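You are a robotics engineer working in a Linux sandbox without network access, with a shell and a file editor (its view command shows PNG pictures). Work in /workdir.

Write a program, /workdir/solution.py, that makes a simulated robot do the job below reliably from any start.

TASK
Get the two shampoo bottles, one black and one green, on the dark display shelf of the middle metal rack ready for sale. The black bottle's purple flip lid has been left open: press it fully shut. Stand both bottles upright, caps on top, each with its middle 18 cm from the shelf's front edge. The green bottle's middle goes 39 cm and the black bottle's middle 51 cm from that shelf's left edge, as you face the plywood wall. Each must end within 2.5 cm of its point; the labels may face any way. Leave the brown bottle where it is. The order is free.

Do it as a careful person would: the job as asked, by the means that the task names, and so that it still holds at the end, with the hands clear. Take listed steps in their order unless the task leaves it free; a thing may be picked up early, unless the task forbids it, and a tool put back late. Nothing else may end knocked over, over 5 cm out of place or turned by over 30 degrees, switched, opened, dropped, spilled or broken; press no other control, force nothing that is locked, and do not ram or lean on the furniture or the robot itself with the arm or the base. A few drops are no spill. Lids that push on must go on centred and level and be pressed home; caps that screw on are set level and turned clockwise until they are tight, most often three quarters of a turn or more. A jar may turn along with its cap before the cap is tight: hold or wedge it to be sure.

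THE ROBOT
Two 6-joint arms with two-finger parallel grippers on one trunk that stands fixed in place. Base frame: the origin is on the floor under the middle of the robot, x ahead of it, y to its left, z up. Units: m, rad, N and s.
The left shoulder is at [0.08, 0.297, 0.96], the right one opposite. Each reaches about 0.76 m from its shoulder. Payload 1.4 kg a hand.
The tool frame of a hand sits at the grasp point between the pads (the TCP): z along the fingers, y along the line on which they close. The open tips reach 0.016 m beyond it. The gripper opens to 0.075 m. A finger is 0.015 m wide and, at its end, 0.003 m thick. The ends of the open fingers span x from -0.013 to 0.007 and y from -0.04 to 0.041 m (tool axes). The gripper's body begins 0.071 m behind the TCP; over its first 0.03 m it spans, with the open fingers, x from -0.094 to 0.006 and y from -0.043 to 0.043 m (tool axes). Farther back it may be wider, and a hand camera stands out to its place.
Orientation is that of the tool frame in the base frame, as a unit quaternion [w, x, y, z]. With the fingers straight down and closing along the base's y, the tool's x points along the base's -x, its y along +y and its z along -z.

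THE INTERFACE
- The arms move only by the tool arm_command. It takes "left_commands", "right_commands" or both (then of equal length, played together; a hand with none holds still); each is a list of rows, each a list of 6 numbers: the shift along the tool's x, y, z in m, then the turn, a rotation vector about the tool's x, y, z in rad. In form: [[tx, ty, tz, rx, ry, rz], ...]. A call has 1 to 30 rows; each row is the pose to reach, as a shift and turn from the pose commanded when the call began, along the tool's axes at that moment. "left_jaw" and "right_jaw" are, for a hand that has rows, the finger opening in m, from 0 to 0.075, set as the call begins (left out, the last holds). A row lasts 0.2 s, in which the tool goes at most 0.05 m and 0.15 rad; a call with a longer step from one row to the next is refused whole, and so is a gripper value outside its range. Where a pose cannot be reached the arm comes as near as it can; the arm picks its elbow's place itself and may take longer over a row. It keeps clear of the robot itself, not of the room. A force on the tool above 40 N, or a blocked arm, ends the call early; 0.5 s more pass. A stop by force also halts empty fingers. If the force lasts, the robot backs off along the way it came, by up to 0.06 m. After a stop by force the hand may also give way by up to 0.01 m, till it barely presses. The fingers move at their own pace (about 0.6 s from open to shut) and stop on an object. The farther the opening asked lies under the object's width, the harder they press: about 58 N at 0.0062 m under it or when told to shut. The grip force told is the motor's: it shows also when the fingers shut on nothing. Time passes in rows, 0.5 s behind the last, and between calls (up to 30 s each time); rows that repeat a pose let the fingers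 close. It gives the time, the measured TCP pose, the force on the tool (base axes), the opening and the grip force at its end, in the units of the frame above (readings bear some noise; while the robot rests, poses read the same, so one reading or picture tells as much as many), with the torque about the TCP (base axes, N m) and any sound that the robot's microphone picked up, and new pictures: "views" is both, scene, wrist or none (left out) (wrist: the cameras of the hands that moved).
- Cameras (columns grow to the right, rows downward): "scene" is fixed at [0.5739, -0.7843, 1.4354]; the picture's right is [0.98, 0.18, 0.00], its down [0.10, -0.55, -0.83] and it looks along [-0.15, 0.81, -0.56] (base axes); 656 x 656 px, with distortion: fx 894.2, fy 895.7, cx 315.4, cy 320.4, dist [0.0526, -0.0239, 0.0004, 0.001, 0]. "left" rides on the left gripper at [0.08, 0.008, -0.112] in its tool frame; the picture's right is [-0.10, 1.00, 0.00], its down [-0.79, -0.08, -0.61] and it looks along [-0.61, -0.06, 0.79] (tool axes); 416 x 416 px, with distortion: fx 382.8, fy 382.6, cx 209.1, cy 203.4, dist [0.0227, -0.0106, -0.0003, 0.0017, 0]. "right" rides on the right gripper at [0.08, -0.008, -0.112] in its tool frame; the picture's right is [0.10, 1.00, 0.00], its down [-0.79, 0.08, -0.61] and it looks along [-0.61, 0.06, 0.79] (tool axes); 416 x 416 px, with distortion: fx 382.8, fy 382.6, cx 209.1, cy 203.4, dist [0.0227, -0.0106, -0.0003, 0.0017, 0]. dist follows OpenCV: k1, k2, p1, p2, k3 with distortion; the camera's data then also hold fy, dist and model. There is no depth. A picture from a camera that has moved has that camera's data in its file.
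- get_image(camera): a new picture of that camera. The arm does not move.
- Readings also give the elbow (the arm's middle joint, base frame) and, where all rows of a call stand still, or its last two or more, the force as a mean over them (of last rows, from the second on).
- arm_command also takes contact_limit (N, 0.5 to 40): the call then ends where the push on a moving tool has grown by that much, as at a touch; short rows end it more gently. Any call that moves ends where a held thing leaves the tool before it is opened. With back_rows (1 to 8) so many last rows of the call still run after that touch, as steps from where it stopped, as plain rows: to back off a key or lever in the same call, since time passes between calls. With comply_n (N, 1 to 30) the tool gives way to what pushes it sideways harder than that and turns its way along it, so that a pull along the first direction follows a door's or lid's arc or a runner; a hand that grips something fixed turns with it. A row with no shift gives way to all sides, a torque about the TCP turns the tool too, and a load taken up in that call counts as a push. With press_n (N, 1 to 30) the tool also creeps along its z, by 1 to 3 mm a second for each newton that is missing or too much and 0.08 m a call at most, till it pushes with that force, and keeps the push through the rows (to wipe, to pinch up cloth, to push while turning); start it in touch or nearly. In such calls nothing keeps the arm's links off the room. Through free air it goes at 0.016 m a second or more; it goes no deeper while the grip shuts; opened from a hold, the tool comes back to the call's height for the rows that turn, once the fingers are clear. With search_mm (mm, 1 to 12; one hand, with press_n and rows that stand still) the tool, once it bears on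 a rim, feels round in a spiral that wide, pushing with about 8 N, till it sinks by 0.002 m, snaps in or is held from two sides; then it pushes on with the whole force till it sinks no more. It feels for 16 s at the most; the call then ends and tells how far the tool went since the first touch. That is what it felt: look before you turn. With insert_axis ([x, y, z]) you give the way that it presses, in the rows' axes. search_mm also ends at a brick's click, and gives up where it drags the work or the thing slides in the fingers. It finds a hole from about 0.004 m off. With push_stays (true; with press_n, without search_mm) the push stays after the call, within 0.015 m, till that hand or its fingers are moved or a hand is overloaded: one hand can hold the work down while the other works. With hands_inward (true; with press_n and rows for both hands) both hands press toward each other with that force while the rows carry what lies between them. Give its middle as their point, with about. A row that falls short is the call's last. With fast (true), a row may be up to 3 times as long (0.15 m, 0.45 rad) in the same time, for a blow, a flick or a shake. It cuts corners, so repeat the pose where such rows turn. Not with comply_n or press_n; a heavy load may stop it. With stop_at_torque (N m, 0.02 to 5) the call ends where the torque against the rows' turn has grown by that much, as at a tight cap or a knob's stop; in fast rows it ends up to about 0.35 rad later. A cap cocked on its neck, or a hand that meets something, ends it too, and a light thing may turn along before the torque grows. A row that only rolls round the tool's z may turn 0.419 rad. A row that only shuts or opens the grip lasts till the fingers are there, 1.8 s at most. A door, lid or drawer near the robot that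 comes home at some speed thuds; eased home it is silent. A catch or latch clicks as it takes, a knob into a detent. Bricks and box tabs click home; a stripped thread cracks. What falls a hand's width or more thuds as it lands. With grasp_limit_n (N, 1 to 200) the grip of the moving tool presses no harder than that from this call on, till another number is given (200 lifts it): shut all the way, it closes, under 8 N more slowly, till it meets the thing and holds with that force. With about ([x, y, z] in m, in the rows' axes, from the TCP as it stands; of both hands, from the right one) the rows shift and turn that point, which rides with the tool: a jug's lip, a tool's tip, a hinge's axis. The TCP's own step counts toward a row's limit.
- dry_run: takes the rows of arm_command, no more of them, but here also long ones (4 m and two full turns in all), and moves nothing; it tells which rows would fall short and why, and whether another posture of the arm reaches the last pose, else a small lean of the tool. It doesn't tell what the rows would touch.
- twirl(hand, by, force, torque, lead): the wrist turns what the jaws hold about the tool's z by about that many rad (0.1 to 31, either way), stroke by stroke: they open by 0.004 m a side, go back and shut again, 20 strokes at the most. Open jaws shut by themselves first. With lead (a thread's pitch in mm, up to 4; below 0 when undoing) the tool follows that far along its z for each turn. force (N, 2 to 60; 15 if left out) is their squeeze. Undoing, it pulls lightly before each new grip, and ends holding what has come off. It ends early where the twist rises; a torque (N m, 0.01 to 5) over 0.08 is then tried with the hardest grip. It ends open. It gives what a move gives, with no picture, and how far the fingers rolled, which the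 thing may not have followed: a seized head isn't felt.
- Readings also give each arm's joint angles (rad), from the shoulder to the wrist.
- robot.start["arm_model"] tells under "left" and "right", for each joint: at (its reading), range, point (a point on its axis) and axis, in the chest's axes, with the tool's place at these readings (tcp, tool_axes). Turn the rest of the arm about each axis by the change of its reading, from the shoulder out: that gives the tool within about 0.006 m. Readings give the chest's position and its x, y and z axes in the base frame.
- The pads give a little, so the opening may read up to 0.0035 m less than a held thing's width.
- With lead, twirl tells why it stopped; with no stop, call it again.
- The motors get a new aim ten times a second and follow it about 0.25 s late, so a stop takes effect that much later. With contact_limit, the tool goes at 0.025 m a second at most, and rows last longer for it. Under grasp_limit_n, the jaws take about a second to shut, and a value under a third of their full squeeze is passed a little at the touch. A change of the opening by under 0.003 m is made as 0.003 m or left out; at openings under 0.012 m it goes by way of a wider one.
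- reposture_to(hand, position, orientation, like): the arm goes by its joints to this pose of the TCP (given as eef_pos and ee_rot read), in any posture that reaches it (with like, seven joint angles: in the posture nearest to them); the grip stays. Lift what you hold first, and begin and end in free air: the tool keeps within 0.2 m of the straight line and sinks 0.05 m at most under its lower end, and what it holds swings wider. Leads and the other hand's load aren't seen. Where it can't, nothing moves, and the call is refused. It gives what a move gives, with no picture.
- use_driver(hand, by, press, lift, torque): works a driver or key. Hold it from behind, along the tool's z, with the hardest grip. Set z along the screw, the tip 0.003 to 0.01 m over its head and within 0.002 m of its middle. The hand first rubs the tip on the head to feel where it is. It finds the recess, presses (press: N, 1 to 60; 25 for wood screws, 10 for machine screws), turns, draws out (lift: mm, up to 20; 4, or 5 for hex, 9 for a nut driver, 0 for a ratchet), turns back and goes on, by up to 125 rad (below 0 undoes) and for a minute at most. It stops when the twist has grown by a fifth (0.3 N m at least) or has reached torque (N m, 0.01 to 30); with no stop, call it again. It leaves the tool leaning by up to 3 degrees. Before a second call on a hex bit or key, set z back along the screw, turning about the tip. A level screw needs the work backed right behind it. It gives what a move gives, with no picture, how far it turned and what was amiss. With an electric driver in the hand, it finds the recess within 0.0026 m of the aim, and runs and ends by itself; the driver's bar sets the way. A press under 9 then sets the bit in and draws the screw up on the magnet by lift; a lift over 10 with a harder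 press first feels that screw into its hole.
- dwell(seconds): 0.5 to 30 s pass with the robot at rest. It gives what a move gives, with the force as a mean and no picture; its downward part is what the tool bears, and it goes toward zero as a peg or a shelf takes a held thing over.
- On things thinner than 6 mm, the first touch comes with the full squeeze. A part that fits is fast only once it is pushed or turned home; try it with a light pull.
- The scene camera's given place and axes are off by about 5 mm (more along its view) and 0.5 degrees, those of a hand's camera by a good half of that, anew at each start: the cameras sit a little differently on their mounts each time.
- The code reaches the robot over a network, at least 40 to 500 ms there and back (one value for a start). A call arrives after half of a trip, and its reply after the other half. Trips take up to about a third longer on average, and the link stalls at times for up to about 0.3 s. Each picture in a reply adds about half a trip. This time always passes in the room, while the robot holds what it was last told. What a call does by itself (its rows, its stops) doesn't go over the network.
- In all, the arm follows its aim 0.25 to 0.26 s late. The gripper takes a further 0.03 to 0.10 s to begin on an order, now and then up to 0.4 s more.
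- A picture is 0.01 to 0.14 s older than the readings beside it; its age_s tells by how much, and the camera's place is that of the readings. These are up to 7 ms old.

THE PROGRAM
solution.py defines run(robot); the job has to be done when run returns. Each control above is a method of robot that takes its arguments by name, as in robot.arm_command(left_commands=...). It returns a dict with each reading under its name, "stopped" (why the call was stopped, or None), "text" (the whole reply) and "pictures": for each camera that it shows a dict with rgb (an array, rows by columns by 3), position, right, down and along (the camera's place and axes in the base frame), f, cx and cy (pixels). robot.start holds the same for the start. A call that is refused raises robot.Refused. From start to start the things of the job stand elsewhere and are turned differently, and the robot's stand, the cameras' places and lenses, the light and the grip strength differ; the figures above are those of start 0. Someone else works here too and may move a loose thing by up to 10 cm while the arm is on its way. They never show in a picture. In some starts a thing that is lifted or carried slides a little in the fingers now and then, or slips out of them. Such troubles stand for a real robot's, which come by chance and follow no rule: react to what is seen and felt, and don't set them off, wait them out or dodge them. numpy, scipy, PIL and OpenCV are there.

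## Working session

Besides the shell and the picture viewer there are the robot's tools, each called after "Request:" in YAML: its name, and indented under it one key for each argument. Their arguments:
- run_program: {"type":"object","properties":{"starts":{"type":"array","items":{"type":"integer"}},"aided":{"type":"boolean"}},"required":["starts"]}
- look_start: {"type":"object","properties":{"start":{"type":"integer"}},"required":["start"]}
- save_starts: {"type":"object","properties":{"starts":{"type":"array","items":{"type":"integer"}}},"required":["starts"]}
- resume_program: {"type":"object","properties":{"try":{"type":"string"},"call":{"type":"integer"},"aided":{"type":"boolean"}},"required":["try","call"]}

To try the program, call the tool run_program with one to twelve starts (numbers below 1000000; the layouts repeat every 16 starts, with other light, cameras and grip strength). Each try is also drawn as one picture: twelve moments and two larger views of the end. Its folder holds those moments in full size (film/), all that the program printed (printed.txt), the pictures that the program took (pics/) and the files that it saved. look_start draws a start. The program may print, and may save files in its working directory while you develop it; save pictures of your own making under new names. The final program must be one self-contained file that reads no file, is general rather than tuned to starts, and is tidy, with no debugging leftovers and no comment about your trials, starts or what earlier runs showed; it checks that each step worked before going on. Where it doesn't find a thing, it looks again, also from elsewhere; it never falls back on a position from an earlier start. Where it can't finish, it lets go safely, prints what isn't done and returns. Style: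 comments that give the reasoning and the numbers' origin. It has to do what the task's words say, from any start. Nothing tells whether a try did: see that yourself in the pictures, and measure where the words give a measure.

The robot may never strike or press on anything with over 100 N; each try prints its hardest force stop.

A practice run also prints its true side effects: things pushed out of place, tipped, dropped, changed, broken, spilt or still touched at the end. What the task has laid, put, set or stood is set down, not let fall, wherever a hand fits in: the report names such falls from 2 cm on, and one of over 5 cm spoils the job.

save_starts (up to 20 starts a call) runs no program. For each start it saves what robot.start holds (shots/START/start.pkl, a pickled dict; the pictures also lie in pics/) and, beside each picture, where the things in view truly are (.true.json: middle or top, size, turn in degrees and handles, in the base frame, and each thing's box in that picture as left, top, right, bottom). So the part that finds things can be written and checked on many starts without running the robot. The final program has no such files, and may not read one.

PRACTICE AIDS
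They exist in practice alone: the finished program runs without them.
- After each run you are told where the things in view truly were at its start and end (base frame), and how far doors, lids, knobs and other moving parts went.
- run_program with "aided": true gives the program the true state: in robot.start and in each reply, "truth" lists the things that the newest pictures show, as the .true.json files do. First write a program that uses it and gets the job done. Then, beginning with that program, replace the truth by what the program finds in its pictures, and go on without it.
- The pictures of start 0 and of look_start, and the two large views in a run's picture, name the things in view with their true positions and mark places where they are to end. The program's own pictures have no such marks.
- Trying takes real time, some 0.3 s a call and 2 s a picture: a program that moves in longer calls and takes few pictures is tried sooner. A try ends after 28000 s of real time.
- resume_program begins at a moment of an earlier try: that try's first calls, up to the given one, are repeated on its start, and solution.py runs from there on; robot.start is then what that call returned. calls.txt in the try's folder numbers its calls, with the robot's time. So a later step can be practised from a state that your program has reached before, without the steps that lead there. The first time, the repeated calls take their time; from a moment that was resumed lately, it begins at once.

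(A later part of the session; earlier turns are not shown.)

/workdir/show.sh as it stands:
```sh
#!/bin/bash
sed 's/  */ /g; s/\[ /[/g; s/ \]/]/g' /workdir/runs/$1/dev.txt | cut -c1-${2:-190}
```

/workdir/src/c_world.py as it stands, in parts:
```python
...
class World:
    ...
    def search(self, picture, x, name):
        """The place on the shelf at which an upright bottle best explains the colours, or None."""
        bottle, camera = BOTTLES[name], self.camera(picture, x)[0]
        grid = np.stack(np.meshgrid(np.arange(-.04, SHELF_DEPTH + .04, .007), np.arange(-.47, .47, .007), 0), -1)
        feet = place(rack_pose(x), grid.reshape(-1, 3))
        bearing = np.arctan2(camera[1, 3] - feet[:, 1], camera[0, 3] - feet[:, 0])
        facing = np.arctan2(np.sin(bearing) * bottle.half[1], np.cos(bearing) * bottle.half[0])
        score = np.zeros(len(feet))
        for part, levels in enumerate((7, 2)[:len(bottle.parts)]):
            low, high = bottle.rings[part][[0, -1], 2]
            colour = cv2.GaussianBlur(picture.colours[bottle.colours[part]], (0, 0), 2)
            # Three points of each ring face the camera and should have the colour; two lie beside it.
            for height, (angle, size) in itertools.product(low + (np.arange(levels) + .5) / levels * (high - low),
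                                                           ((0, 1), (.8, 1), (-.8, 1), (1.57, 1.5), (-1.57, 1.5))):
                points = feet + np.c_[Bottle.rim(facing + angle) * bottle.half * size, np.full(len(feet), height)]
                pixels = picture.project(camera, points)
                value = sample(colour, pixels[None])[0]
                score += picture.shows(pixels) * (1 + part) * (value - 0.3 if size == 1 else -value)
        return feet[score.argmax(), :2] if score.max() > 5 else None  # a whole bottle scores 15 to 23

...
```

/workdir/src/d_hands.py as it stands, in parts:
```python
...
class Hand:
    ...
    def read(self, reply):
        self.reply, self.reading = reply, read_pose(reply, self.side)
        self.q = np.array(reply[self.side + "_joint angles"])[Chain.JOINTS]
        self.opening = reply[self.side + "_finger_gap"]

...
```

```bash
('''        self.rack_points = [count + support.get(("rack", part), [0])[0] for part, count in enumerate(self.rack_points)]
''', '''        for part in range(len(self.rack_points)):
            self.rack_points[part] += support.get(("rack", part), [0])[0]
'''),
('''        return seen

    def jump_size(self, name):
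        """The square of a bottle's jump in standard deviations."""
        jump = AT[name + " jump"]
        return self.x[jump] @ np.linalg.solve(self.cov[np.ix_(jump, jump)], self.x[jump])
''', '''        return seen
'''),
('''    def hold(self, hand, name, grip):
''', '''    def hold(self, hand, name, grip):
        """From now on the bottle rides with the hand."""
'''),
])

edit('src/d_hands.py', [
('''WIDE = 0.075                    # the fingers' full opening
''', '''WIDE = 0.075                     # the fingers' full opening
'''),
('''FAST, SLOW, CREEP = 0.025, 0.008, 0.003  # m for each row of 0.2 s
''', '''FAST, SLOW, CREEP = 0.025, 0.008, 0.003  # m for each row of 0.2 s: in the open, near things, in touch
'''),
('''        self.load = 0.0  # the weight that the arm is to bear
''', '''        self.load = 0.0       # the weight that the arm is to bear
        self.clicked = False  # whether a click was heard while it moved
'''),
('''        self.opening = reply[self.side + "_finger_gap"]
''', '''        self.opening = reply[self.side + "_finger_gap"]
'''),
('''            part, back = aims[first:first + 30], np.linalg.inv(self.aim)
            call = {self.side + "_commands": [[*map(float, place(back, aim[:3, 3])), *map(float, rotvec((back @ aim)[:3, :3]))]
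                                              for aim in part], **options}
''', '''            part = aims[first:first + 30]
            rows = [twist_to(np.linalg.inv(self.aim) @ aim, np.eye(4)).tolist() for aim in part]
            call = {self.side + "_commands": rows, **options}
'''),
('''            self.aim = part[-1]
''', '''            self.aim = part[-1]
            self.clicked |= "click" in (self.reply.get("heard") or "")
'''),
('''                turning = np.clip(turning + (q - last) / 0.004, -1, 1)
''', '''                turning = np.clip(turning + (q - last) / 0.004, -1, 1)  # the lead builds up over 4 mrad
'''),
('''                aims += between(aims[-1], twisted(pose, lead), min(0.035, 2 * step))
''', '''                aims += between(aims[-1], twisted(pose, lead), min(0.035, 2 * step))  # rows may turn 0.15 rad
'''),
('''        """Learns the load from how far under its goal the hand has come to rest."""
''', '''        """Learns the load from how far under its goal the hand has come to rest. A bottle weighs 2 to 6 N."""
'''),
('''    def set_fingers(self, opening, **options):
        self.send([self.aim] * 3, opening, **options)
''', '''    def set_fingers(self, opening, **options):
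        self.send([self.aim] * 3, opening, **options)

    def relax(self):
        """Takes the aim back to where the tool is, so that it doesn't spring when the fingers open."""
        self.load = 0.0
        self.send(between(self.aim, self.reading, 2 * CREEP))
'''),
])

edit('src/e_plans.py', [
('''    grid = np.stack(np.meshgrid(*(np.linspace(a, b, 2 + int((b - a) / step)) for a, b in zip(low, high))), -1).reshape(-1, 3)
''', '''    ticks = [np.linspace(a, b, 2 + int((b - a) / step)) for a, b in zip(low, high)]
    grid = np.stack(np.meshgrid(*ticks), -1).reshape(-1, 3)
'''),
('''    points, least = np.vstack([place(pose, points) for pose in poses]), np.inf
''', '''    points = np.vstack([place(pose, points) for pose in poses])
    least = np.full(len(points), np.inf)
'''),
('''def along(corners, step=0.015):
''', '''def along(corners, step=0.015):
    """Poses on the way through the corners."""
'''),
('''    gap, far = gaps(poses, points, boxes), 0.003 * np.arange(len(poses))
''', '''    gap, far = gaps(poses, points, boxes), 0.003 * np.arange(len(poses))  # a fifth of the way from the end
'''),
('''        """The corners of the empty hand's way to the goal, as straight as there is room for, or None."""
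''', '''        """The corners of the empty hand's way to the goal, as straight as there is room for, or None.
        The open lid ends 0.25 m over the shelf, so ways from 0.88 m up pass over all bottles."""
'''),
('''        ways += [[start, frame((outer[0, 3] + 0.03, share * inner[1, 3], 0.96), inner[:3, :3]), goal] for share in (1, 0.8)]
        for narrow, way in sorted(((pinch(way, points, boxes), way) for way in ways), key=lambda option: option[0]):
''', '''        ways += [[start, frame((outer[0, 3] + 0.03, share * inner[1, 3], 0.96), inner[:3, :3]), goal]
                 for share in (1, 0.8)]
        for narrow, way in sorted(((pinch(way, points, boxes), way) for way in ways), key=lambda option: option[0]):
'''),
('''        """The roomiest way into a grip, which is also one out of it: the room, the opening, the way back."""
''', '''        """The roomiest way into a grip, which is also one out of it: the room, the opening, the way back.
        11 mm are room enough, since near a bottle the hand's place is known to about 3 mm."""
'''),
('''        detours = sorted((place(rack, (x, y, self.CARRY_HEIGHT)) for x in np.arange(.04, .3, .05) for y in np.arange(-.3, .33, .05)),
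                         key=lambda via: np.linalg.norm(via - start[:3, 3]) + np.linalg.norm(via - spot))[:24]
''', '''        # The ways tried are the straight one and the 24 shortest by way of a 5 cm grid on the shelf.
        grid = place(rack, list(itertools.product(np.arange(.04, .3, .05), np.arange(-.3, .33, .05),
                                                  [self.CARRY_HEIGHT])))
        detours = sorted(grid, key=lambda via: np.linalg.norm(via - start[:3, 3]) + np.linalg.norm(via - spot))[:24]
'''),
('''        for (side, hand), turn, pitch, height in itertools.product(self.hands.items(), (0, np.pi), (50, 42, 57, 30, 15), self.GRIP_HEIGHTS):
''', '''        for (side, hand), turn, pitch, height in itertools.product(self.hands.items(), (0, np.pi),
                                                                   self.GRIP_PITCHES, self.GRIP_HEIGHTS):
'''),
('''    CARRY_HEIGHT = 0.014  # low''', '''    # Degrees from straight down. At about 50 the wrist is nearest to the shoulder and the arm reaches farthest.
    GRIP_PITCHES = (50, 42, 57, 30, 15)
    CARRY_HEIGHT = 0.014  # low'''),
('''                cost = (-1000 * room - 5 * SIDES[side] * (bottle[1, 3] + spot[1]) + 50 * height + abs(pitch - 50) / 20)
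''', '''                cost = -1000 * room - 5 * SIDES[side] * (bottle[1, 3] + spot[1]) + 50 * height + abs(pitch - 50) / 20
'''),
('''        return gaps([np.eye(4)], links, self.rack())[0] > 0.06
''', '''        return gaps([np.eye(4)], links, self.rack())[0] > 0.06  # the links' radius and ROOM
'''),
])
EOF
cat > src/f_job.py <<'EOF'


# ---------------------------------------------------------------------------- the job

class Job:
    ON_SPOT = 0.013  # about half of what the task allows, the rest being left to the pictures' error
    WEIGHT = 3.6     # N, a first guess for a full bottle
    SQUEEZE = 40     # N: keeps a bottle from swinging between the pads, and does it no harm
    ROUNDS = 24      # steps in all: three are needed, the rest is for slips and for things being moved

    def __init__(self, robot):
        self.world = World({side: Chain(robot.start, side) for side in SIDES})
        self.hands = {side: Hand(robot, self.world, side) for side in SIDES}
        self.plan = Planner(self.world, self.hands)
        self.surveyed, self.lid_tries, self.set_down_tries = False, 0, 0
        self.failed_grips = []
        self.in_view = set()  # the bottles seen since a hand last worked in the rack

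    # -- looking

    def way(self, hand, opening, *goals):
        """The way to the first of the goals that the empty hand can get to."""
        for goal in goals:
            way = self.plan.way(hand, goal, opening)
            if way:
                return way
        raise Setback(f"the {hand.side} hand has no clear way to {goals[0][:3, 3].round(2)}")

    def look_from(self, hand, goal):
        return hand.look(*self.way(hand, WIDE, goal), opening=WIDE)

    def survey(self):
        """Finds the rack and the bottles from just before the robot, where the hands are clear of any rack.
        The scene camera is too far off for this work, so only the hands' cameras are used."""
        world, pictures = self.world, []
        world.reset(AT["black"][[LID_ANGLE]], 80 * DEG, 0.5)
        for hand in self.hands.values():
            hand.go(frame((0.24, hand.pose[1, 3], 1.0), hand.pose[:3, :3]), opening=WIDE)
        # Each hand looks at the wall, at the shelf, and across it.
        for (pitch, inward), (side, sign) in itertools.product(((38, 0), (14, 0), (12, 28)), SIDES.items()):
            self.hands[side].look(hand_pose((0.24, sign * 0.2, 0.98), pitch * DEG, -sign * inward * DEG))
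            pictures.append(self.hands[side].picture)
        world.search_posts(pictures)
        # Then at its own rear post, till 25 points of that have been seen. The camera is 0.12 m behind the TCP.
        for inward in (3, 12, 22):
            for count, (side, sign) in zip(list(world.rack_points[1:]), SIDES.items()):
                if count < 25:
                    post = place(world.pose("rack"), (SHELF_DEPTH, sign * POST_INNER, 0))
                    yaw = np.arctan2(post[1] - sign * 0.2, post[0] - 0.12) - sign * inward * DEG
                    self.look_from(self.hands[side], hand_pose((0.23, sign * 0.2, 0.98), 32 * DEG, yaw))
        if world.rack_points[0] < 60 or min(world.rack_points[1:]) < 15:
            raise Setback("the rack's rear edge and posts were not found")
        self.surveyed = True

    def overlook(self, hand, point, side=0.28):
        """Looks at a point of the shelf from outside the rack, where the hand leaves the other one room."""
        sign = SIDES[hand.side]
        position = np.array([0.21, sign * side, 1.0])
        ray = point - position + (0.1, 0, 0)  # from the camera, which is mounted 0.08 rad askew
        return self.look_from(hand, hand_pose(position, 14 * DEG, np.arctan2(ray[1], ray[0]) + sign * 0.08))

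    def overview(self):
        """Takes both hands out of the rack and looks, if need be from elsewhere, till both bottles have been seen."""
        rack, self.in_view = self.world.pose("rack"), set()
        for hand in sorted(self.hands.values(), key=lambda hand: -hand.pose[0, 3]):
            self.in_view |= self.overlook(hand, place(rack, (0.15, 0, 0)))
        others = (0.28, 0.22), (0.28, -0.22), (0.17, 0.1), (0.17, -0.1)  # how far out the hand is, and where it looks
        for (side, y), hand in itertools.product(others, self.hands.values()):
            if self.in_view >= set(SPOTS):
                return
            self.in_view |= self.overlook(hand, place(rack, (0.15, SIDES[hand.side] * y, 0)), side)

    def sight(self, hand, name, before, *goals, step=SLOW):
        """Goes on and checks with a new picture that a bottle still stands where the step was planned for."""
        hand.look(*goals, step=step)
        change = twist_to(self.world.pose(name), before)
        if name not in self.world.known or np.linalg.norm(change[:2]) > 0.015 or abs(change[5]) > 0.2:
            raise Setback(f"the {name} bottle is not where it was")

    # -- the lid

    @property
    def lid_shut(self):
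        """Its catch has clicked, and it lies flat in the pictures. Resting on the catch it would gape."""
        return any(hand.clicked for hand in self.hands.values()) and self.world.x[AT["black"][LID_ANGLE]] < 8 * DEG

    def lid_hand(self):
        """The hand, and its axes in the bottle's frame, that get at the lid from most nearly above."""
        bottle = self.world.pose("black")
        sides = sorted(SIDES, key=lambda side: -SIDES[side] * bottle[1, 3])
        tips = (0, .045, .27), (0, .045, .235), (0, -.01, .23), (0, -.01, .2)  # the last is the aim under pressure
        for pitch, side, turn in itertools.product(range(12, 50, 7), sides, (0, np.pi)):
            hand, axes = self.hands[side], hand_pose(0, pitch * DEG, turn)[:3, :3]
            poses = [bottle @ frame(tip - axes @ TIP, axes) for tip in tips]
            boxes = self.plan.furniture(hand) + self.plan.bottles(but="black")
            if self.plan.reaches(hand, poses) and gaps(poses[:3], hand_points(0), boxes).min() > 0.008:
                return hand, axes
        return None, None

    def shut_lid(self, hand, axes):
        """Folds the lid over with the shut fingers and presses it down till it clicks. The fingertips'
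        places are in the bottle's frame, where the hinge is at y 0.018, z 0.211 and the shut lid's top at z 0.22."""
        world, lid = self.world, AT["black"][[LID_ANGLE]]
        before = world.pose("black")

        def tip_at(y, z, x=0.0):
            return world.pose("black") @ frame((x, y, z) - axes @ TIP, axes)

        views = [tip_at(y, .29, -back * np.sign(axes[0, 2])) for y, back in ((.01, .08), (.01, .04), (.045, 0))]
        hand.go(*self.way(hand, 0, *views), opening=0)
        self.sight(hand, "black", before)
        note('lid view', hand, 'black')  # DEV
        if world.x[lid] > 25 * DEG:
            # The lid stands 35 mm above its hinge. Pushed near its end it folds; pushed in its
            # lower half it would tip the bottle, so the tip's height is checked with a picture.
            hand.go(*self.way(hand, 0, tip_at(.045, .27)))
            self.sight(hand, "black", before, tip_at(.045, .239))
            hand.trim(tip_at(.045, .239))
            note('prefold', hand, 'black', tip_at(.045, .239))  # DEV
            world.reset(lid, 55 * DEG, 0.5)  # the angle that the tip leaves room for
            self.sight(hand, "black", before, tip_at(.012, .239), step=CREEP)
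            note('fold1', hand, 'black', tip_at(.012, .239))  # DEV
            if world.x[lid] > 72 * DEG:
                hand.go(tip_at(.03, .245), tip_at(.03, .27), step=CREEP)
                raise Setback("the lid did not fold")
            world.reset(lid, 15 * DEG, 0.2)
            self.sight(hand, "black", before, tip_at(0, .235), tip_at(-.009, .231), step=CREEP)
        else:
            hand.go(*self.way(hand, 0, tip_at(-.009, .26)))
            self.sight(hand, "black", before, tip_at(-.009, .234))
        note('fold2', hand, 'black', tip_at(-.009, .231))  # DEV
        # 9 mm from the middle the push has a good lever, and still passes through the bottle's foot.
        hand.go(tip_at(-.009, .221), step=CREEP)
        rest = hand.aim
        for force in range(6, 38, 3):  # a catch takes up to 25 N, and the joints' friction some more
            hand.send(between(hand.aim, twisted(rest, hand.give(hand.q, -UP * force, TIP)), 0.005))
            if hand.clicked:
                break
        note(f'press{force}', hand, 'black', tip_at(-.009, .2196))  # DEV
        hand.send(between(hand.aim, rest, SLOW))
        world.reset(lid, 3 * DEG, 0.1)
        self.sight(hand, "black", before, tip_at(-.009, .26))
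        hand.clicked = self.lid_shut  # a lid that gapes in spite of a click has to click anew

    # -- the bottles

    def spot(self, name):
        return place(self.world.pose("rack"), SPOTS[name])

    def distance(self, name, point):
        return np.linalg.norm((self.world.pose(name)[:3, 3] - point)[:2])

    def miss(self, name):
        return self.distance(name, self.spot(name))

    def grasp(self, name, hand, grip, opening, back):
        """Takes a bottle by its flat faces, correcting the hand's place with a picture at each stage."""
        world, before = self.world, self.world.pose(name)

        def goal(share):
            return shifted(world.pose(name) @ grip, back * share)

        # A look from over the bottles first, since someone may have moved them.
        above = raised(goal(1), before[2, 3] + 0.27)
        steeper = above @ frame(0, rot([0, min(0.35, np.arccos(-grip[2, 2])), 0]))
        hand.go(*self.way(hand, opening, steeper, above, goal(1)), opening=opening)
        self.sight(hand, name, before)
        hand.go(*self.way(hand, opening, goal(1)), step=2 * SLOW)
        for share in (1, 0.5, 0):
            self.sight(hand, name, before, goal(share))
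            hand.trim(goal(share))
            note(f'in{share}', hand, name, goal(share))  # DEV
            if gaps([goal(share / 2)], hand_points(opening), self.plan.bottles(but=name))[0] < -0.002:
                raise Setback(f"something stands too near the {name} bottle")
        hand.set_fingers(0, grasp_limit_n=self.SQUEEZE)
        if not self.feels(hand, name):
            raise Setback(f"the fingers did not shut on the {name} bottle")
        # The flat pads have centred the bottle and turned it to themselves.
        inner = np.linalg.inv(hand.pose) @ world.pose(name)
        swing = rot([0, rotvec(inner[:3, :3] @ grip[:3, :3])[1], 0])
        world.hold(hand, name, frame(inner[:3, 3] * (1, 0, 1), swing @ grip[:3, :3].T))
        self.set_down_tries = 0
        hand.look()

    @staticmethod
    def feels(hand, name):
        """Whether the opening is the bottle's thickness, to within twice what the pads may give."""
        return abs(hand.opening - 2 * BOTTLES[name].half[1]) < 0.007

    def held_at(self, pose):
        """The tool's pose that gives the held bottle this one."""
        return pose @ np.linalg.inv(self.world.held[2])

    def carry(self, name, hand, spot):
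        """Carries in legs of 2 cm with a picture after each, so that a bottle that slides down
        onto the shelf is noticed before it has been dragged over."""
        world = self.world
        self.overlook(self.plan.other(hand), (world.pose(name)[:3, 3] + spot) / 2)
        first = np.linalg.inv(world.held[2])
        way = self.plan.carry(hand, name, first, spot)
        if way is None:
            raise Setback(f"the {name} bottle's way is blocked")
        legs, hand.load = along(way, 0.02), self.WEIGHT
        for count, pose in enumerate(legs):
            before, goal = world.held[2], self.held_at(pose)
            room = gaps(legs[count:count + 3], *self.plan.burden(hand, name, np.linalg.inv(before))).min()
            if count and room < -0.002:
                raise Setback(f"something has come into the {name} bottle's way")
            hand.look(goal, step=SLOW if count else CREEP)
            note(f'leg{count} tcp{np.linalg.inv(world.held[2])[:3,3]*1000} z{world.x[AT[name][2]]*1000:.1f}', hand, name, goal)  # DEV
            slid = np.linalg.norm((world.held[2] - before)[:3, 3]) > 0.004
            if slid:
                self.overlook(self.plan.other(hand), world.pose(name)[:3, 3])
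                note(f'  slid tcp{np.linalg.inv(world.held[2])[:3,3]*1000} z{world.x[AT[name][2]]*1000:.1f} {world.x[AT[name][3:5]]/DEG}', hand, name)  # DEV
            # The grip is taken anew once the bottle hangs 1 cm or 6 degrees askew, or by its last 2 cm.
            grip = np.linalg.inv(world.held[2])
            slip = twist_to(grip, first)
            if (not self.feels(hand, name) or abs(slip[0]) > 0.01 or abs(slip[4]) > 0.1
                    or grip[2, 3] > max(0.192, first[2, 3] + 0.005)):
                raise Setback(f"the {name} bottle has slipped in the fingers")
            if slid:
                hand.go(self.held_at(pose), step=CREEP)
            elif count:
                hand.weigh(goal)

    def set_down(self):
        """Stands the held bottle where its foot is, and backs the hand off it."""
        world, (hand, name, _) = self.world, self.world.held
        self.set_down_tries += 1
        for _ in range(4):
            x, y, height, *lean, heading = world.figures(hand.pose @ world.held[2])
            note(f'down z{height*1000:.1f} {np.array(lean)/DEG}', hand, name)  # DEV
            # A third of the lean that would tip it over is safe. A height far under the shelf's
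            # means that it has slid, and still hangs.
            if not hand.load and np.linalg.norm(lean) < 3 * DEG and height > -0.012:
                break
            foot = upright((x, y, world.pose("rack")[2, 3] + min(0, height)), heading)
            goal = self.held_at(foot)
            if hand.solve(goal, hand.q)[0] is None:
                goal[:3, :3] = hand.pose[:3, :3]  # with its foot on the shelf it then turns between the pads
            hand.go(hand.toward(goal), step=CREEP)
            hand.load = 0  # without its lead for the load the arm sinks till the shelf bears the bottle
            hand.look(hand.toward(shifted(goal, -UP * 0.002)), step=CREEP)
            if world.slid:
                self.overlook(self.plan.other(hand), foot[:3, 3])
        self.let_go(hand)

    def let_go(self, hand):
        if self.world.held:
            self.world.release()
        _, opening, back = self.plan.run_in(hand, hand.pose)
        hand.relax()
        hand.set_fingers(opening)
        hand.go(hand.toward(shifted(hand.pose, back)), step=SLOW)

    def move(self, name, spot):
        """Takes a bottle to a spot, if there is a way. Says whether there was."""
        plan = self.plan.move(name, spot, self.failed_grips)
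        print('PLAN', name, plan and (plan[0].side, plan[1][2, 3] * 1000, round(np.arccos(-plan[1][2, 2]) / DEG), plan[2], plan[3] * 1000))  # DEV
        if plan:
            self.failed_grips.append(plan[:2])
            self.grasp(name, *plan)
            self.failed_grips.clear()
            self.carry(name, plan[0], spot)
            self.set_down()
        return bool(plan)

    # -- the whole

    def undone(self):
        jobs = [] if self.lid_shut else ["the black bottle's lid is not shut"]
        for name in SPOTS:
            if name not in self.in_view:
                jobs.append(f"the {name} bottle is not seen standing on the shelf")
            elif self.miss(name) > self.ON_SPOT:
                jobs.append(f"the {name} bottle stands {100 * self.miss(name):.1f} cm from its spot")
        return jobs

    def step(self):
        """Does the first thing that is left to do and can be done. Says whether there was one.
        The lid comes first: pressing it may shift the bottle, and open it is in the hand's way."""
        if not self.lid_shut and self.lid_tries < 5 and "black" in self.in_view:
            hand, axes = self.lid_hand()
            if hand:
                self.lid_tries += 1
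                self.shut_lid(hand, axes)
                return True
        waiting = [name for name in ("black", "green") if name in self.in_view and self.miss(name) > self.ON_SPOT]
        if any(self.move(name, self.spot(name)) for name in waiting):
            return True
        # Each may be in the other's way, or out of reach of an arm that reaches its spot. Then one is
        # parked: before its own spot, farther out, or before the other's spot.
        for (x, out), name in itertools.product(((0.09, 1), (0.09, 3), (0.2, 3), (0.09, -1)), waiting):
            park = place(self.world.pose("rack"), (x, SPOTS[name][1] * out, 0))
            if self.distance(name, park) > 0.04 and self.move(name, park):
                return True
        return False

    def recover(self):
        """After a setback: leaves nothing in the fingers and no hand among the bottles. A bottle that
        can't be set down is let go; it is never more than CARRY_HEIGHT over the shelf."""
        if self.world.held:
            hand, name, _ = self.world.held
            if self.feels(hand, name) and self.set_down_tries < 3:
                self.set_down()
            else:
                self.let_go(hand)
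        for hand in self.hands.values():
            if self.surveyed and gaps([hand.pose], hand_points(hand.opening), self.plan.bottles())[0] < ROOM:
                if hand.opening > 0.02:
                    self.let_go(hand)
                else:
                    hand.go(hand.toward(shifted(hand.pose, UP * 0.04)), step=SLOW)

    def work(self):
        """Looks, does one step, and looks again, till the pictures show the job done."""
        for count in range(self.ROUNDS + 5):  # the last rounds only leave things safe
            try:
                self.recover()
                if not self.surveyed:
                    self.survey()
                self.overview()
                if count >= self.ROUNDS or not self.undone() or not self.step():
                    return
            except (Setback, np.linalg.LinAlgError) as setback:
                print(f"Starting the step again: {setback}.")


def run(robot):
    job = Job(robot)
    job.work()
    print("Not done: " + "; ".join(job.undone()) + "." if job.undone() else "Done.")
EOF
cat > final.sh <<'EOF'
#!/bin/bash
# builds the clean program in $1 (default solution.py)
cd /workdir; cat src/[a-f]_*.py | grep -v '  # DEV$' > ${1:-solution.py}; python3 -m py_compile ${1:-solution.py}
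awk 'length>120{print FILENAME": "FNR": "length}' ${1:-solution.py}; wc -l ${1:-solution.py}; grep -n 'note(\|DEV\|truth\|open(' ${1:-solution.py}
EOF
chmod +x final.sh; ./final.sh tmp/clean.py; ./mk.sh; cat tmp/p2.py | head -70
```

```text
1394 tmp/clean.py
"""kinematic stand-in: perfect arms and pictures, to find dead ends in the planning"""
import sys; sys.path.insert(0,'/workdir/tmp')
from rp import *
import builtins
def note(*a,**k): pass
MSG=[]
def print(*a,**k): MSG.append(' '.join(map(str,a)))
import rp; rp.note=note; rp.print=print
FRICTION[:]=0; STIFFNESS[:]=1e6
class R: Refused=KeyError
def send(h,aims,opening=None,**o):
    W=h.world
    if opening is not None:
        h.opening=opening
        if 'grasp_limit_n' in o: h.opening=.036
    for a in aims[::2]+aims[-1:]:
        h.reading=h.aim=a
        if W.held and W.held[0] is h: W.attach(W.held[2])
        near=[n for n in W.found if not(W.held and W.held[1]==n) and not(h.opening<.04 and n=='black' and not W.held) and h.opening!=.036 or (W.held and W.held[1]!=n)]
        bx=[(W.pose(n,p),P.min(0),P.max(0),.016) for n in near for p,P in enumerate(BOTTLES[n].parts)]+J.plan.furniture(h)
        pts=hand_points(h.opening)
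        if W.held and W.held[0] is h: pts=np.vstack([pts,place(W.held[2],BOTTLES[W.held[1]].parts[0][::2])])
        J.least=min(J.least,gaps([a],pts,bx)[0])
    h.q=h.chain.inverse(h.reading,h.q,strict=False); h.reply={'heard':'click','stopped':None}
def look(h,*goals,step=FAST,opening=None):
    aims=h.rows_through(goals,step)
    if aims: h.send(aims,opening)
    return set(h.world.found)
Hand.send=send; Hand.look=look; Hand.weigh=lambda h,g:None
starts={}
def trial(k):
    global J
    i=k%16; rng=np.random.default_rng(k)
    if i not in starts: starts[i]=tools.load(i),tools.alltruth(i)
    r=R(); r.start,T=starts[i]; J=Job(r); W=J.world; J.least=1; MSG.clear()
    o=np.array(T['shelf']['top'])+[-.178,.001,0]; W.x[AT['rack']]=[*o,0]
    for n in BOTTLES:
        if n in T: W.x[AT[n][:2]]=T[n]['centre'][:2]; W.found.add(n); W.known.add(n)
    for s,h in J.hands.items():
        h.aim=h.reading=hand_pose([.21,SIDES[s]*.28,1.],14*DEG,-SIDES[s]*.5); h.q=h.chain.inverse(h.reading)
    W.x[AT['black'][6]]=80*DEG; J.surveyed=True; n=['black','green'][rng.integers(2)]; p0=W.x[AT[n][:2]].copy()
    while k>=16:
        a=rng.uniform(0,7); p=p0+rng.uniform(.04,.1)*np.array([np.cos(a),np.sin(a)]); W.x[AT[n][:2]]=p; W.x[AT[n][5]]=rng.uniform(-1,1)*TURN*DEG
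        if o[0]+.028<p[0]<o[0]+.31 and abs(p[1]-o[1])<.38 and gaps([W.pose(n)],BOTTLES[n].parts[0],J.plan.bottles(but=n))[0]>CLEAR: break
    d=' '.join(f"{m[:3]}{((W.x[AT[m][:2]])*1000).round().astype(int)}" for m in sorted(W.found))+f' {n}{W.x[AT[n][5]]/DEG:.0f} f{o[:2]*1000}'
    t=time.time(); J.work(); u=J.undone(); sb=sorted(set(m[24:] for m in MSG if m.startswith('Start')))
    np_=sum(m.startswith('PLAN') and not m.endswith('None') for m in MSG)
    if u or sb or J.least<.002 or np_>2 or V: builtins.print(k,d,f'least{J.least*1000:.0f} moves{np_} {time.time()-t:.0f}s',u,sb,flush=True)
    return bool(u)
TURN=float(sys.argv[3]); CLEAR=.02; V=len(sys.argv)>4
ks=range(int(sys.argv[1]),int(sys.argv[2])); bad=sum(trial(k) for k in ks); builtins.print('bad',bad,'of',len(ks))
if V: builtins.print('\n'.join(MSG[:12]))
```

```bash
cd /workdir; python3 - <<'EOF'
s=open('src/f_job.py').read()
a='''"""Its catch has clicked, and it lies flat in the pictures. Resting on the catch it would gape."""'''
assert a in s
s=s.replace(a,'''"""Its catch has clicked, and it lies flat in the pictures, which give its angle to about 2 degrees."""''')
open('src/f_job.py','w').write(s)
s=open('src/c_world.py').read()
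s=s.replace("# a whole bottle scores 15 to 23","# a whole bottle would score 15 or more")
open('src/c_world.py','w').write(s)
EOF
./mk.sh; cat tmp/rp.py; timeout 500 python3 tmp/p2.py 0 16 0
```

```text
import sys,time,glob; sys.path.insert(0,'/workdir')
import tools,pickle
exec(''.join(open(f).read() for f in sorted(glob.glob('/workdir/src/[a-z]_*.py'))))
np.set_printoptions(precision=1,suppress=True,linewidth=200)
exec('def things(r):'+open('/workdir/src/wrap.py').read().split('def things(r):')[1].split('class Spy')[0])
def load(run):
    L=pickle.load(open(glob.glob(f'/workdir/runs/{run}/log.pkl')[0],'rb')); S=L[0][2]; G={s:white_balance(S['pictures'][s]['rgb']) for s in SIDES}; T=things(S); pics=[]; n=0
    for l in L[1:]:
        if l[0]=='see':
            if pics: pics[-1].saved=l[2]
            continue
        n+=1; T.update(things(l[2]))
        for c in l[2].get('pictures',{}):
            if c in SIDES: p=Picture(l[2],c,G[c]); p.n=n; p.T=dict(T); pics.append(p)
    return S,pics,T
def status(W,T):
    rk=W.pose('rack'); o=np.array(T['shelf']['top'])+[-.178,.001,0]; s=f"rk{(rk[:3,3]-o)*1000} {W.x[AT['rack'][3]]/DEG:.1f}"
    for n in BOTTLES:
        if n in W.known:
            p=place(np.linalg.inv(rk),W.pose(n)[:3,3])[:2]
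            s+=f" {n[:3]}{((p-(np.array(T[n]['centre'])-o)[:2]) if n in T else p)*1000} {W.x[AT[n][5]]/DEG:.0f}"
    return s+f" lid{W.x[AT['black'][6]]/DEG:.0f}"
def sup(W):
    d={}
    for (n,p),c in W.support.items():
        k=n[:3] if n!='rack' else f'r{p}'; d[k]=d.get(k,0)+c
    return ' '.join(f'{k}:{c[0]}/{c[1]}' for k,c in d.items() if c[1])+' J'+str([int(W.jumps[n]) for n in BOTTLES])
def diag(W,pic,tag='',sc=1.,rows=335):
    im=cv2.resize(tools.gam(pic.data['rgb'][:,:,::-1]),None,fx=sc,fy=sc,interpolation=cv2.INTER_CUBIC)
    for (name,part),(P,n,uv) in W.expected_edges(pic,W.x,W.known).items():
        col=(RACK_EDGES[part][2],"wood") if name=="rack" else (BOTTLES[name].colours[part],None)
        f,o=pic.find_edges(uv,n,*col,4); sh=pic.shows(uv)
        for (u,v),ff,oo,s in zip(uv,f,o,sh):
            if s: cv2.circle(im,(int(round(((u+.5)*sc-.5)*16)),int(round(((v+.5)*sc-.5)*16))),15,(255,255,0) if ff and abs(oo)<2 else (0,200,255) if ff else (0,0,255),-1,cv2.LINE_AA,4)
    cv2.putText(im,tag,(5,int(rows*sc)-6),0,0.5,(0,255,255),1); return im[:int(rows*sc)]
def new(S):
    W=World({s:Chain(S,s) for s in SIDES}); W.reset(AT['black'][[6]],80*DEG,.3); return W
def replay(run):
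    """yields (world after, picture) as the run had them"""
    S,pics,T=load(run)
    for p in pics:
        W=new(S); W.x,W.cov,W.last,W.known=pickle.loads(p.saved[0])[:4]; W.found=set(W.known)|p.saved[2]; W.rack_points=[0,0,0] if p.n>8 else [0]
        extra=pickle.loads(p.saved[0])[4:]
        if extra: W.held=extra[0]
        if len(extra)>1: W.cap_line,W.slid=extra[1:3]
        p.W0=W; W1=new(S); W1.x=p.saved[1]; W1.known=p.saved[2]; W1.rack_points=W.rack_points; p.W=W1
    return S,pics,T
class FH:
    def __init__(s,W,side,reading,q): s.world,s.side,s.reading,s.q=W,side,reading,q
    pose=Hand.pose
def redo(p):
    import copy
    W=copy.deepcopy(p.W0); h=W.held
    if h: W.held=(FH(W,h[0],*(h[3:] or (p.tool,p.q))),h[1],h[2])
    seen=W.see(p); return W,seen
0 bla[511  75] bro[603 415] gre[480 314] green0 f[400.   0.] least13 moves2 7s ["the black bottle's lid is not shut"] []
1 bla[463 -79] gre[440  93] black0 f[400. -50.] least13 moves2 6s ["the black bottle's lid is not shut"] []
2 bla[485 -47] bro[623 190] gre[476 121] green0 f[ 350. -100.] least13 moves2 7s ["the black bottle's lid is not shut"] []
3 bla[ 465 -101] bro[603  93] gre[459  47] green0 f[400. -50.] least10 moves2 5s ["the black bottle's lid is not shut"] []
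4 bla[492 -93] gre[462  82] green0 f[400.   0.] least13 moves2 6s ["the black bottle's lid is not shut"] []
5 bla[495 -27] gre[492  32] green0 f[ 450. -100.] least5 moves2 8s ["the black bottle's lid is not shut"] []
6 bla[446   5] gre[438 201] black0 f[400. -50.] least13 moves2 6s ["the black bottle's lid is not shut"] []
7 bla[450 -84] bro[603  97] gre[432  -2] green0 f[400. -50.] least12 moves2 7s ["the black bottle's lid is not shut"] []
8 bla[442  99] bro[603 286] gre[442 243] green0 f[400. -49.] least13 moves2 6s ["the black bottle's lid is not shut"] []
9 bla[ 541 -148] gre[546 116] black0 f[450.   0.] least13 moves2 6s ["the black bottle's lid is not shut"] []
10 bla[ 404 -256] bro[553  72] gre[378 -36] green0 f[350. -99.] least13 moves2 5s ["the black bottle's lid is not shut"] []
11 bla[527  18] gre[530 158] black0 f[400. -50.] least13 moves2 6s ["the black bottle's lid is not shut"] []
12 bla[446  46] bro[603 265] gre[449 192] green0 f[ 400. -100.] least13 moves2 6s ["the black bottle's lid is not shut"] []
13 bla[ 442 -119] bro[603 239] gre[434 125] green0 f[ 400. -100.] least13 moves2 6s ["the black bottle's lid is not shut"] []
14 bla[498 -27] bro[603 281] gre[470 231] black0 f[400. -50.] least13 moves2 7s ["the black bottle's lid is not shut"] []
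15 bla[467 -98] gre[445  95] green0 f[ 400. -100.] least13 moves2 5s ["the black bottle's lid is not shut"] []
bad 16 of 16
```

```bash
cd /workdir; sed -i "s/h.reply={'heard':'click','stopped':None}/h.reply={'heard':'click','stopped':None}; h.clicked|=h.opening==0/" tmp/p2.py; timeout 500 python3 tmp/p2.py 0 4 0
```

```text
bad 0 of 4
```

Request:
run_program:
  starts: [56,57,58,61,66,69]
  aided: true

```text
start 56: the program ran to its end; ended at 227 s after 92 calls; force stops 0; side effects: none; picture: runs/018_start56/film.png
truly, at the start (base frame, m): flip lid middle [0.442, 0.118, 0.83], turned to 80.0 degrees (shut 0.0, open 165.0); shampoo bottle middle [0.442, 0.099, 0.705], turned 0.0 degrees; middle rack display shelf top [0.578, -0.051, 0.6], turned -90.0 degrees; shampoo bottle middle [0.442, 0.243, 0.703], turned 0.0 degrees; flip lid middle [0.442, 0.243, 0.81], turned to -0.0 degrees (shut 0.0, open 165.0); conditioner bottle middle [0.603, 0.286, 0.706], turned -86.0 degrees
truly, at the end (base frame, m): flip lid middle [0.582, -0.112, 0.815], turned to -0.0 degrees (shut 0.0, open 165.0); shampoo bottle middle [0.582, -0.111, 0.705], turned 0.0 degrees; middle rack display shelf top [0.578, -0.051, 0.6], turned -90.0 degrees; shampoo bottle middle [0.582, 0.005, 0.703], turned 0.0 degrees
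truly, parts that move: flip lid turns from 0 (shut) to 165 (open) degrees: 80 at the start, 0 to 80 on the way, -0 at the end; flip lid turns from 0 (shut) to 165 (open) degrees: -0 at the start, -0 to -0 on the way, -0 at the end; flip lid turns from 0 (shut) to 165 (open) degrees: 0 at the start, 0 to 0 on the way, 0 at the end; flip lid turns from 0 (shut) to 165 (open) degrees: 0 at the start, 0 to 0 on the way, 0 at the end; flip lid turns from 0 (shut) to 165 (open) degrees: 0 at the start, 0 to 0 on the way, 0 at the end; flip lid turns from 0 (shut) to 165 (open) degrees: 0 at the start, 0 to 0 on the way, 0 at the end; flip lid turns from 0 (shut) to 165 (open) degrees: 0 at the start, 0 to 0 on the way, 0 at the end; flip lid turns from 0 (shut) to 165 (open) degrees: 0 at the start, 0 to 0 on the way, 0 at the end
Done.
calls 92 pictures 64 real 441

start 57: the program ran to its end; ended at 175 s after 72 calls; force stops 0; side effects: none; picture: runs/018_start57/film.png
truly, at the start (base frame, m): flip lid middle [0.541, -0.129, 0.83], turned to 80.0 degrees (shut 0.0, open 165.0); shampoo bottle middle [0.541, -0.148, 0.705], turned 0.0 degrees; middle rack display shelf top [0.628, -0.001, 0.6], turned -90.0 degrees; shampoo bottle middle [0.546, 0.116, 0.703], turned 0.0 degrees; flip lid middle [0.546, 0.116, 0.81], turned to -0.0 degrees (shut 0.0, open 165.0); conditioner bottle middle [0.653, 0.219, 0.706], turned -86.0 degrees
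truly, at the end (base frame, m): flip lid middle [0.624, -0.068, 0.815], turned to -0.0 degrees (shut 0.0, open 165.0); shampoo bottle middle [0.624, -0.068, 0.705], turned 0.0 degrees; middle rack display shelf top [0.628, -0.001, 0.6], turned -90.0 degrees; shampoo bottle middle [0.622, 0.056, 0.703], turned 0.0 degrees
truly, parts that move: flip lid turns from 0 (shut) to 165 (open) degrees: 80 at the start, -0 to 80 on the way, -0 at the end; flip lid turns from 0 (shut) to 165 (open) degrees: -0 at the start, -0 to -0 on the way, -0 at the end; flip lid turns from 0 (shut) to 165 (open) degrees: 0 at the start, 0 to 0 on the way, 0 at the end; flip lid turns from 0 (shut) to 165 (open) degrees: 0 at the start, 0 to 0 on the way, 0 at the end; flip lid turns from 0 (shut) to 165 (open) degrees: 0 at the start, 0 to 0 on the way, 0 at the end; flip lid turns from 0 (shut) to 165 (open) degrees: 0 at the start, 0 to 0 on the way, 0 at the end; flip lid turns from 0 (shut) to 165 (open) degrees: 0 at the start, 0 to 0 on the way, 0 at the end; flip lid turns from 0 (shut) to 165 (open) degrees: 0 at the start, 0 to 0 on the way, 0 at the end
Done.
calls 72 pictures 48 real 338

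start 58: the program ran to its end; ended at 183 s after 79 calls; force stops 0; side effects: none; picture: runs/018_start58/film.png
truly, at the start (base frame, m): flip lid middle [0.404, -0.237, 0.83], turned to 80.0 degrees (shut 0.0, open 165.0); shampoo bottle middle [0.404, -0.256, 0.705], turned 0.0 degrees; middle rack display shelf top [0.528, -0.101, 0.6], turned -90.0 degrees; shampoo bottle middle [0.378, -0.036, 0.703], turned 0.0 degrees; flip lid middle [0.378, -0.036, 0.81], turned to -0.0 degrees (shut 0.0, open 165.0); conditioner bottle middle [0.553, 0.072, 0.706], turned -86.0 degrees
truly, at the end (base frame, m): flip lid middle [0.532, -0.164, 0.815], turned to -0.0 degrees (shut 0.0, open 165.0); shampoo bottle middle [0.532, -0.164, 0.705], turned 0.0 degrees; middle rack display shelf top [0.528, -0.101, 0.6], turned -90.0 degrees; shampoo bottle middle [0.534, -0.048, 0.703], turned 0.0 degrees; flip lid middle [0.534, -0.049, 0.81], turned to -0.0 degrees (shut 0.0, open 165.0)
truly, parts that move: flip lid turns from 0 (shut) to 165 (open) degrees: 80 at the start, -0 to 80 on the way, -0 at the end; flip lid turns from 0 (shut) to 165 (open) degrees: -0 at the start, -0 to -0 on the way, -0 at the end; flip lid turns from 0 (shut) to 165 (open) degrees: 0 at the start, 0 to 0 on the way, 0 at the end; flip lid turns from 0 (shut) to 165 (open) degrees: 0 at the start, 0 to 0 on the way, 0 at the end; flip lid turns from 0 (shut) to 165 (open) degrees: 0 at the start, 0 to 0 on the way, 0 at the end; flip lid turns from 0 (shut) to 165 (open) degrees: 0 at the start, 0 to 0 on the way, 0 at the end; flip lid turns from 0 (shut) to 165 (open) degrees: 0 at the start, 0 to 0 on the way, 0 at the end; flip lid turns from 0 (shut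) to 165 (open) degrees: 0 at the start, 0 to 0 on the way, 0 at the end
Done.
calls 79 pictures 55 real 362

start 61: the program ran to its end; ended at 181 s after 82 calls; force stops 0; side effects: none; picture: runs/018_start61/film.png
truly, at the start (base frame, m): flip lid middle [0.442, -0.1, 0.83], turned to 80.0 degrees (shut 0.0, open 165.0); shampoo bottle middle [0.442, -0.119, 0.705], turned 0.0 degrees; middle rack display shelf top [0.578, -0.101, 0.6], turned -90.0 degrees; shampoo bottle middle [0.434, 0.125, 0.703], turned 0.0 degrees; flip lid middle [0.434, 0.125, 0.81], turned to -0.0 degrees (shut 0.0, open 165.0); conditioner bottle middle [0.603, 0.239, 0.706], turned -86.0 degrees
truly, at the end (base frame, m): flip lid middle [0.576, -0.164, 0.815], turned to -0.0 degrees (shut 0.0, open 165.0); shampoo bottle middle [0.576, -0.163, 0.705], turned 0.0 degrees; middle rack display shelf top [0.578, -0.101, 0.6], turned -90.0 degrees; shampoo bottle middle [0.582, -0.039, 0.703], turned 0.0 degrees
truly, parts that move: flip lid turns from 0 (shut) to 165 (open) degrees: 80 at the start, 0 to 80 on the way, 0 at the end; flip lid turns from 0 (shut) to 165 (open) degrees: -0 at the start, -0 to -0 on the way, -0 at the end; flip lid turns from 0 (shut) to 165 (open) degrees: 0 at the start, 0 to 0 on the way, 0 at the end; flip lid turns from 0 (shut) to 165 (open) degrees: 0 at the start, 0 to 0 on the way, 0 at the end; flip lid turns from 0 (shut) to 165 (open) degrees: 0 at the start, 0 to 0 on the way, 0 at the end; flip lid turns from 0 (shut) to 165 (open) degrees: 0 at the start, 0 to 0 on the way, 0 at the end; flip lid turns from 0 (shut) to 165 (open) degrees: 0 at the start, 0 to 0 on the way, 0 at the end; flip lid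 turns from 0 (shut) to 165 (open) degrees: 0 at the start, 0 to 0 on the way, 0 at the end
Done.
calls 82 pictures 57 real 350

start 66: the program ran to its end; ended at 192 s after 80 calls; force stops 0; side effects: none; picture: runs/018_start66/film.png
truly, at the start (base frame, m): flip lid middle [0.485, -0.028, 0.83], turned to 80.0 degrees (shut 0.0, open 165.0); shampoo bottle middle [0.485, -0.047, 0.705], turned 0.0 degrees; middle rack display shelf top [0.528, -0.101, 0.6], turned -90.0 degrees; shampoo bottle middle [0.476, 0.121, 0.703], turned 0.0 degrees; flip lid middle [0.476, 0.121, 0.81], turned to -0.0 degrees (shut 0.0, open 165.0)
truly, at the end (base frame, m): flip lid middle [0.535, -0.154, 0.815], turned to -0.0 degrees (shut 0.0, open 165.0); shampoo bottle middle [0.535, -0.154, 0.705], turned 0.0 degrees; middle rack display shelf top [0.528, -0.101, 0.6], turned -90.0 degrees; shampoo bottle middle [0.534, -0.037, 0.703], turned 0.0 degrees; flip lid middle [0.534, -0.037, 0.81], turned to -0.0 degrees (shut 0.0, open 165.0)
truly, parts that move: flip lid turns from 0 (shut) to 165 (open) degrees: 80 at the start, -0 to 80 on the way, -0 at the end; flip lid turns from 0 (shut) to 165 (open) degrees: -0 at the start, -0 to -0 on the way, 0 at the end; flip lid turns from 0 (shut) to 165 (open) degrees: 0 at the start, 0 to 0 on the way, 0 at the end; flip lid turns from 0 (shut) to 165 (open) degrees: 0 at the start, 0 to 0 on the way, 0 at the end; flip lid turns from 0 (shut) to 165 (open) degrees: 0 at the start, 0 to 0 on the way, 0 at the end; flip lid turns from 0 (shut) to 165 (open) degrees: 0 at the start, 0 to 0 on the way, 0 at the end; flip lid turns from 0 (shut) to 165 (open) degrees: 0 at the start, 0 to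 0 on the way, 0 at the end; flip lid turns from 0 (shut) to 165 (open) degrees: 0 at the start, 0 to 0 on the way, 0 at the end
Done.
calls 80 pictures 53 real 382

start 69: the program ran to its end; ended at 191 s after 81 calls; force stops 0; side effects: none; picture: runs/018_start69/film.png
truly, at the start (base frame, m): flip lid middle [0.495, -0.008, 0.83], turned to 80.0 degrees (shut 0.0, open 165.0); shampoo bottle middle [0.495, -0.027, 0.705], turned 0.0 degrees; middle rack display shelf top [0.628, -0.101, 0.6], turned -90.0 degrees; shampoo bottle middle [0.492, 0.032, 0.703], turned 0.0 degrees; flip lid middle [0.492, 0.032, 0.81], turned to -0.0 degrees (shut 0.0, open 165.0); conditioner bottle middle [0.653, 0.125, 0.706], turned -86.0 degrees
truly, at the end (base frame, m): flip lid middle [0.629, -0.163, 0.815], turned to -0.0 degrees (shut 0.0, open 165.0); shampoo bottle middle [0.629, -0.162, 0.705], turned 0.0 degrees; middle rack display shelf top [0.628, -0.101, 0.6], turned -90.0 degrees; shampoo bottle middle [0.631, -0.043, 0.703], turned 0.0 degrees
truly, parts that move: flip lid turns from 0 (shut) to 165 (open) degrees: 80 at the start, -0 to 80 on the way, -0 at the end; flip lid turns from 0 (shut) to 165 (open) degrees: -0 at the start, -0 to -0 on the way, -0 at the end; flip lid turns from 0 (shut) to 165 (open) degrees: 0 at the start, 0 to 0 on the way, 0 at the end; flip lid turns from 0 (shut) to 165 (open) degrees: -0 at the start, -0 to -0 on the way, -0 at the end; flip lid turns from 0 (shut) to 165 (open) degrees: -0 at the start, -0 to -0 on the way, -0 at the end; flip lid turns from 0 (shut) to 165 (open) degrees: -0 at the start, -0 to -0 on the way, -0 at the end; flip lid turns from 0 (shut) to 165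 (open) degrees: -0 at the start, -0 to -0 on the way, -0 at the end; flip lid turns from 0 (shut) to 165 (open) degrees: -0 at the start, -0 to -0 on the way, -0 at the end
Done.
calls 81 pictures 55 real 373
```

```bash
cd /workdir; for d in runs/018_*; do r=$(basename $d); echo "== $r"; ./show.sh $r 130 | grep 'in0 \|prefold\|Start\|press\|slid\|PLAN'; done
```

```text
== 018_start56
#19 prefold d[-0.9 0.3 -0.8][0.1 0.2 0.] T[442 99 705] tilt0 lid80.0
#25 press12 d[0.4 -1.1 -0.4][-0.2 -0.1 -0.] T[442 99 705] tilt0 lid0.0
PLAN black ('right', np.float64(168.0), 50, 0.075, array([-68.9, 0.6, 57.9]))
#35 in0 d[1.9 -0.1 -0.5][0. 0. 0.] T[442 99 705] tilt0 lid-0.0
PLAN green ('left', np.float64(168.0), 50, 0.075, array([-68.9, 1.5, 57.9]))
#67 in0 d[-1.8 0.1 -1.6][-0.1 0.3 0.1] T[442 243 703] tilt0
== 018_start57
#16 prefold d[0.5 2.1 0.1][0. 0.1 0.1] T[541 -148 705] tilt0 lid80.0
#22 press12 d[-0.4 -1.1 -0.6][-0.5 0. -0.2] T[541 -148 705] tilt0 lid-0.0
PLAN black ('right', np.float64(168.0), 50, 0.075, array([-68.9, 0. , 57.9]))
#32 in0 d[0.9 -0.4 -1.6][-0.2 0. 0.] T[541 -148 705] tilt0 lid-0.0
PLAN green ('left', np.float64(168.0), 50, 0.075, array([-68.9, 1.9, 57.9]))
#56 in0 d[0.5 -0.4 -2.2][0.4 0.2 -0.1] T[546 116 703] tilt0
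== 018_start58
#16 prefold d[1.5 1.3 -1.1][-0.1 -0. -0.3] T[404 -256 705] tilt0 lid80.0
#22 press12 d[-0.2 -0.9 0.2][-0.3 0.1 -0.2] T[404 -256 705] tilt0 lid-0.0
PLAN black ('right', np.float64(168.0), 50, 0.075, array([-68.9, -0.6, 57.9]))
#32 in0 d[-0.2 -0.5 -2.5][-0.3 -0.1 -0.3] T[404 -256 705] tilt0 lid-0.0
PLAN green ('right', np.float64(168.0), 50, 0.075, array([-38. , -0.2, 81.6]))
#57 in0 d[-0.6 0.2 0.6][-0.3 -0.3 -0.] T[378 -36 703] tilt0
#66 slid tcp[1.1 0. 175.1] z7.8 [0.2 1.] W3.5 gap35.1 T[454 -40 713] tilt2
== 018_start61
#17 prefold d[-2.2 0.1 -1.9][-0.3 0.5 0.2] T[442 -119 705] tilt0 lid80.0
#21 press6 d[-1.1 -0.6 0.1][-0.2 -0. 0.2] T[442 -119 705] tilt0 lid0.5
PLAN black ('right', np.float64(168.0), 50, 0.075, array([-68.9, -0.1, 57.9]))
#34 in0 d[-0.1 0.4 0.2][0.1 -0.1 0.1] T[442 -119 705] tilt0 lid0.0
PLAN green ('left', np.float64(168.0), 50, 0.075, array([-68.9, -0.4, 57.9]))
#59 in0 d[-0.2 -0.6 -1.3][-0.2 -0.1 -0.] T[434 125 703] tilt0
== 018_start66
#17 prefold d[0.2 1. -2.6][0.2 0.3 0.1] T[485 -47 705] tilt0 lid80.0
#23 press12 d[-2.4 -0. -0.7][-0.1 0.5 -0.] T[485 -47 705] tilt0 lid-0.0
PLAN black ('right', np.float64(168.0), 50, 0.075, array([-68.9, 0.7, 57.9]))
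#34 in0 d[1.4 2.1 -1.5][0.4 -0.2 0.4] T[485 -47 705] tilt0 lid-0.0
PLAN green ('left', np.float64(168.0), 50, 0.075, array([-68.9, 1.6, 57.9]))
#60 in0 d[-0.1 -1.1 -0.9][-0.2 -0. -0.3] T[476 121 703] tilt0
== 018_start69
#19 prefold d[0.8 -0.6 2.1][-0.1 -0.1 -0.1] T[495 -27 705] tilt0 lid80.0
#24 press9 d[0.2 -0.8 0.9][-0.3 0.1 -0.5] T[495 -27 705] tilt0 lid0.1
PLAN black ('right', np.float64(198.0), 50, 0.046, array([-88.6, 0.4, 15.6]))
#35 in0 d[-0.1 0.8 0.4][0.3 -0.2 -0.2] T[495 -27 705] tilt0 lid-0.0
PLAN green ('right', np.float64(168.0), 50, 0.075, array([-68.9, 0.2, 57.9]))
#62 in0 d[0.9 -0. -1.][0.1 -0.2 -0.1] T[492 32 703] tilt0
```

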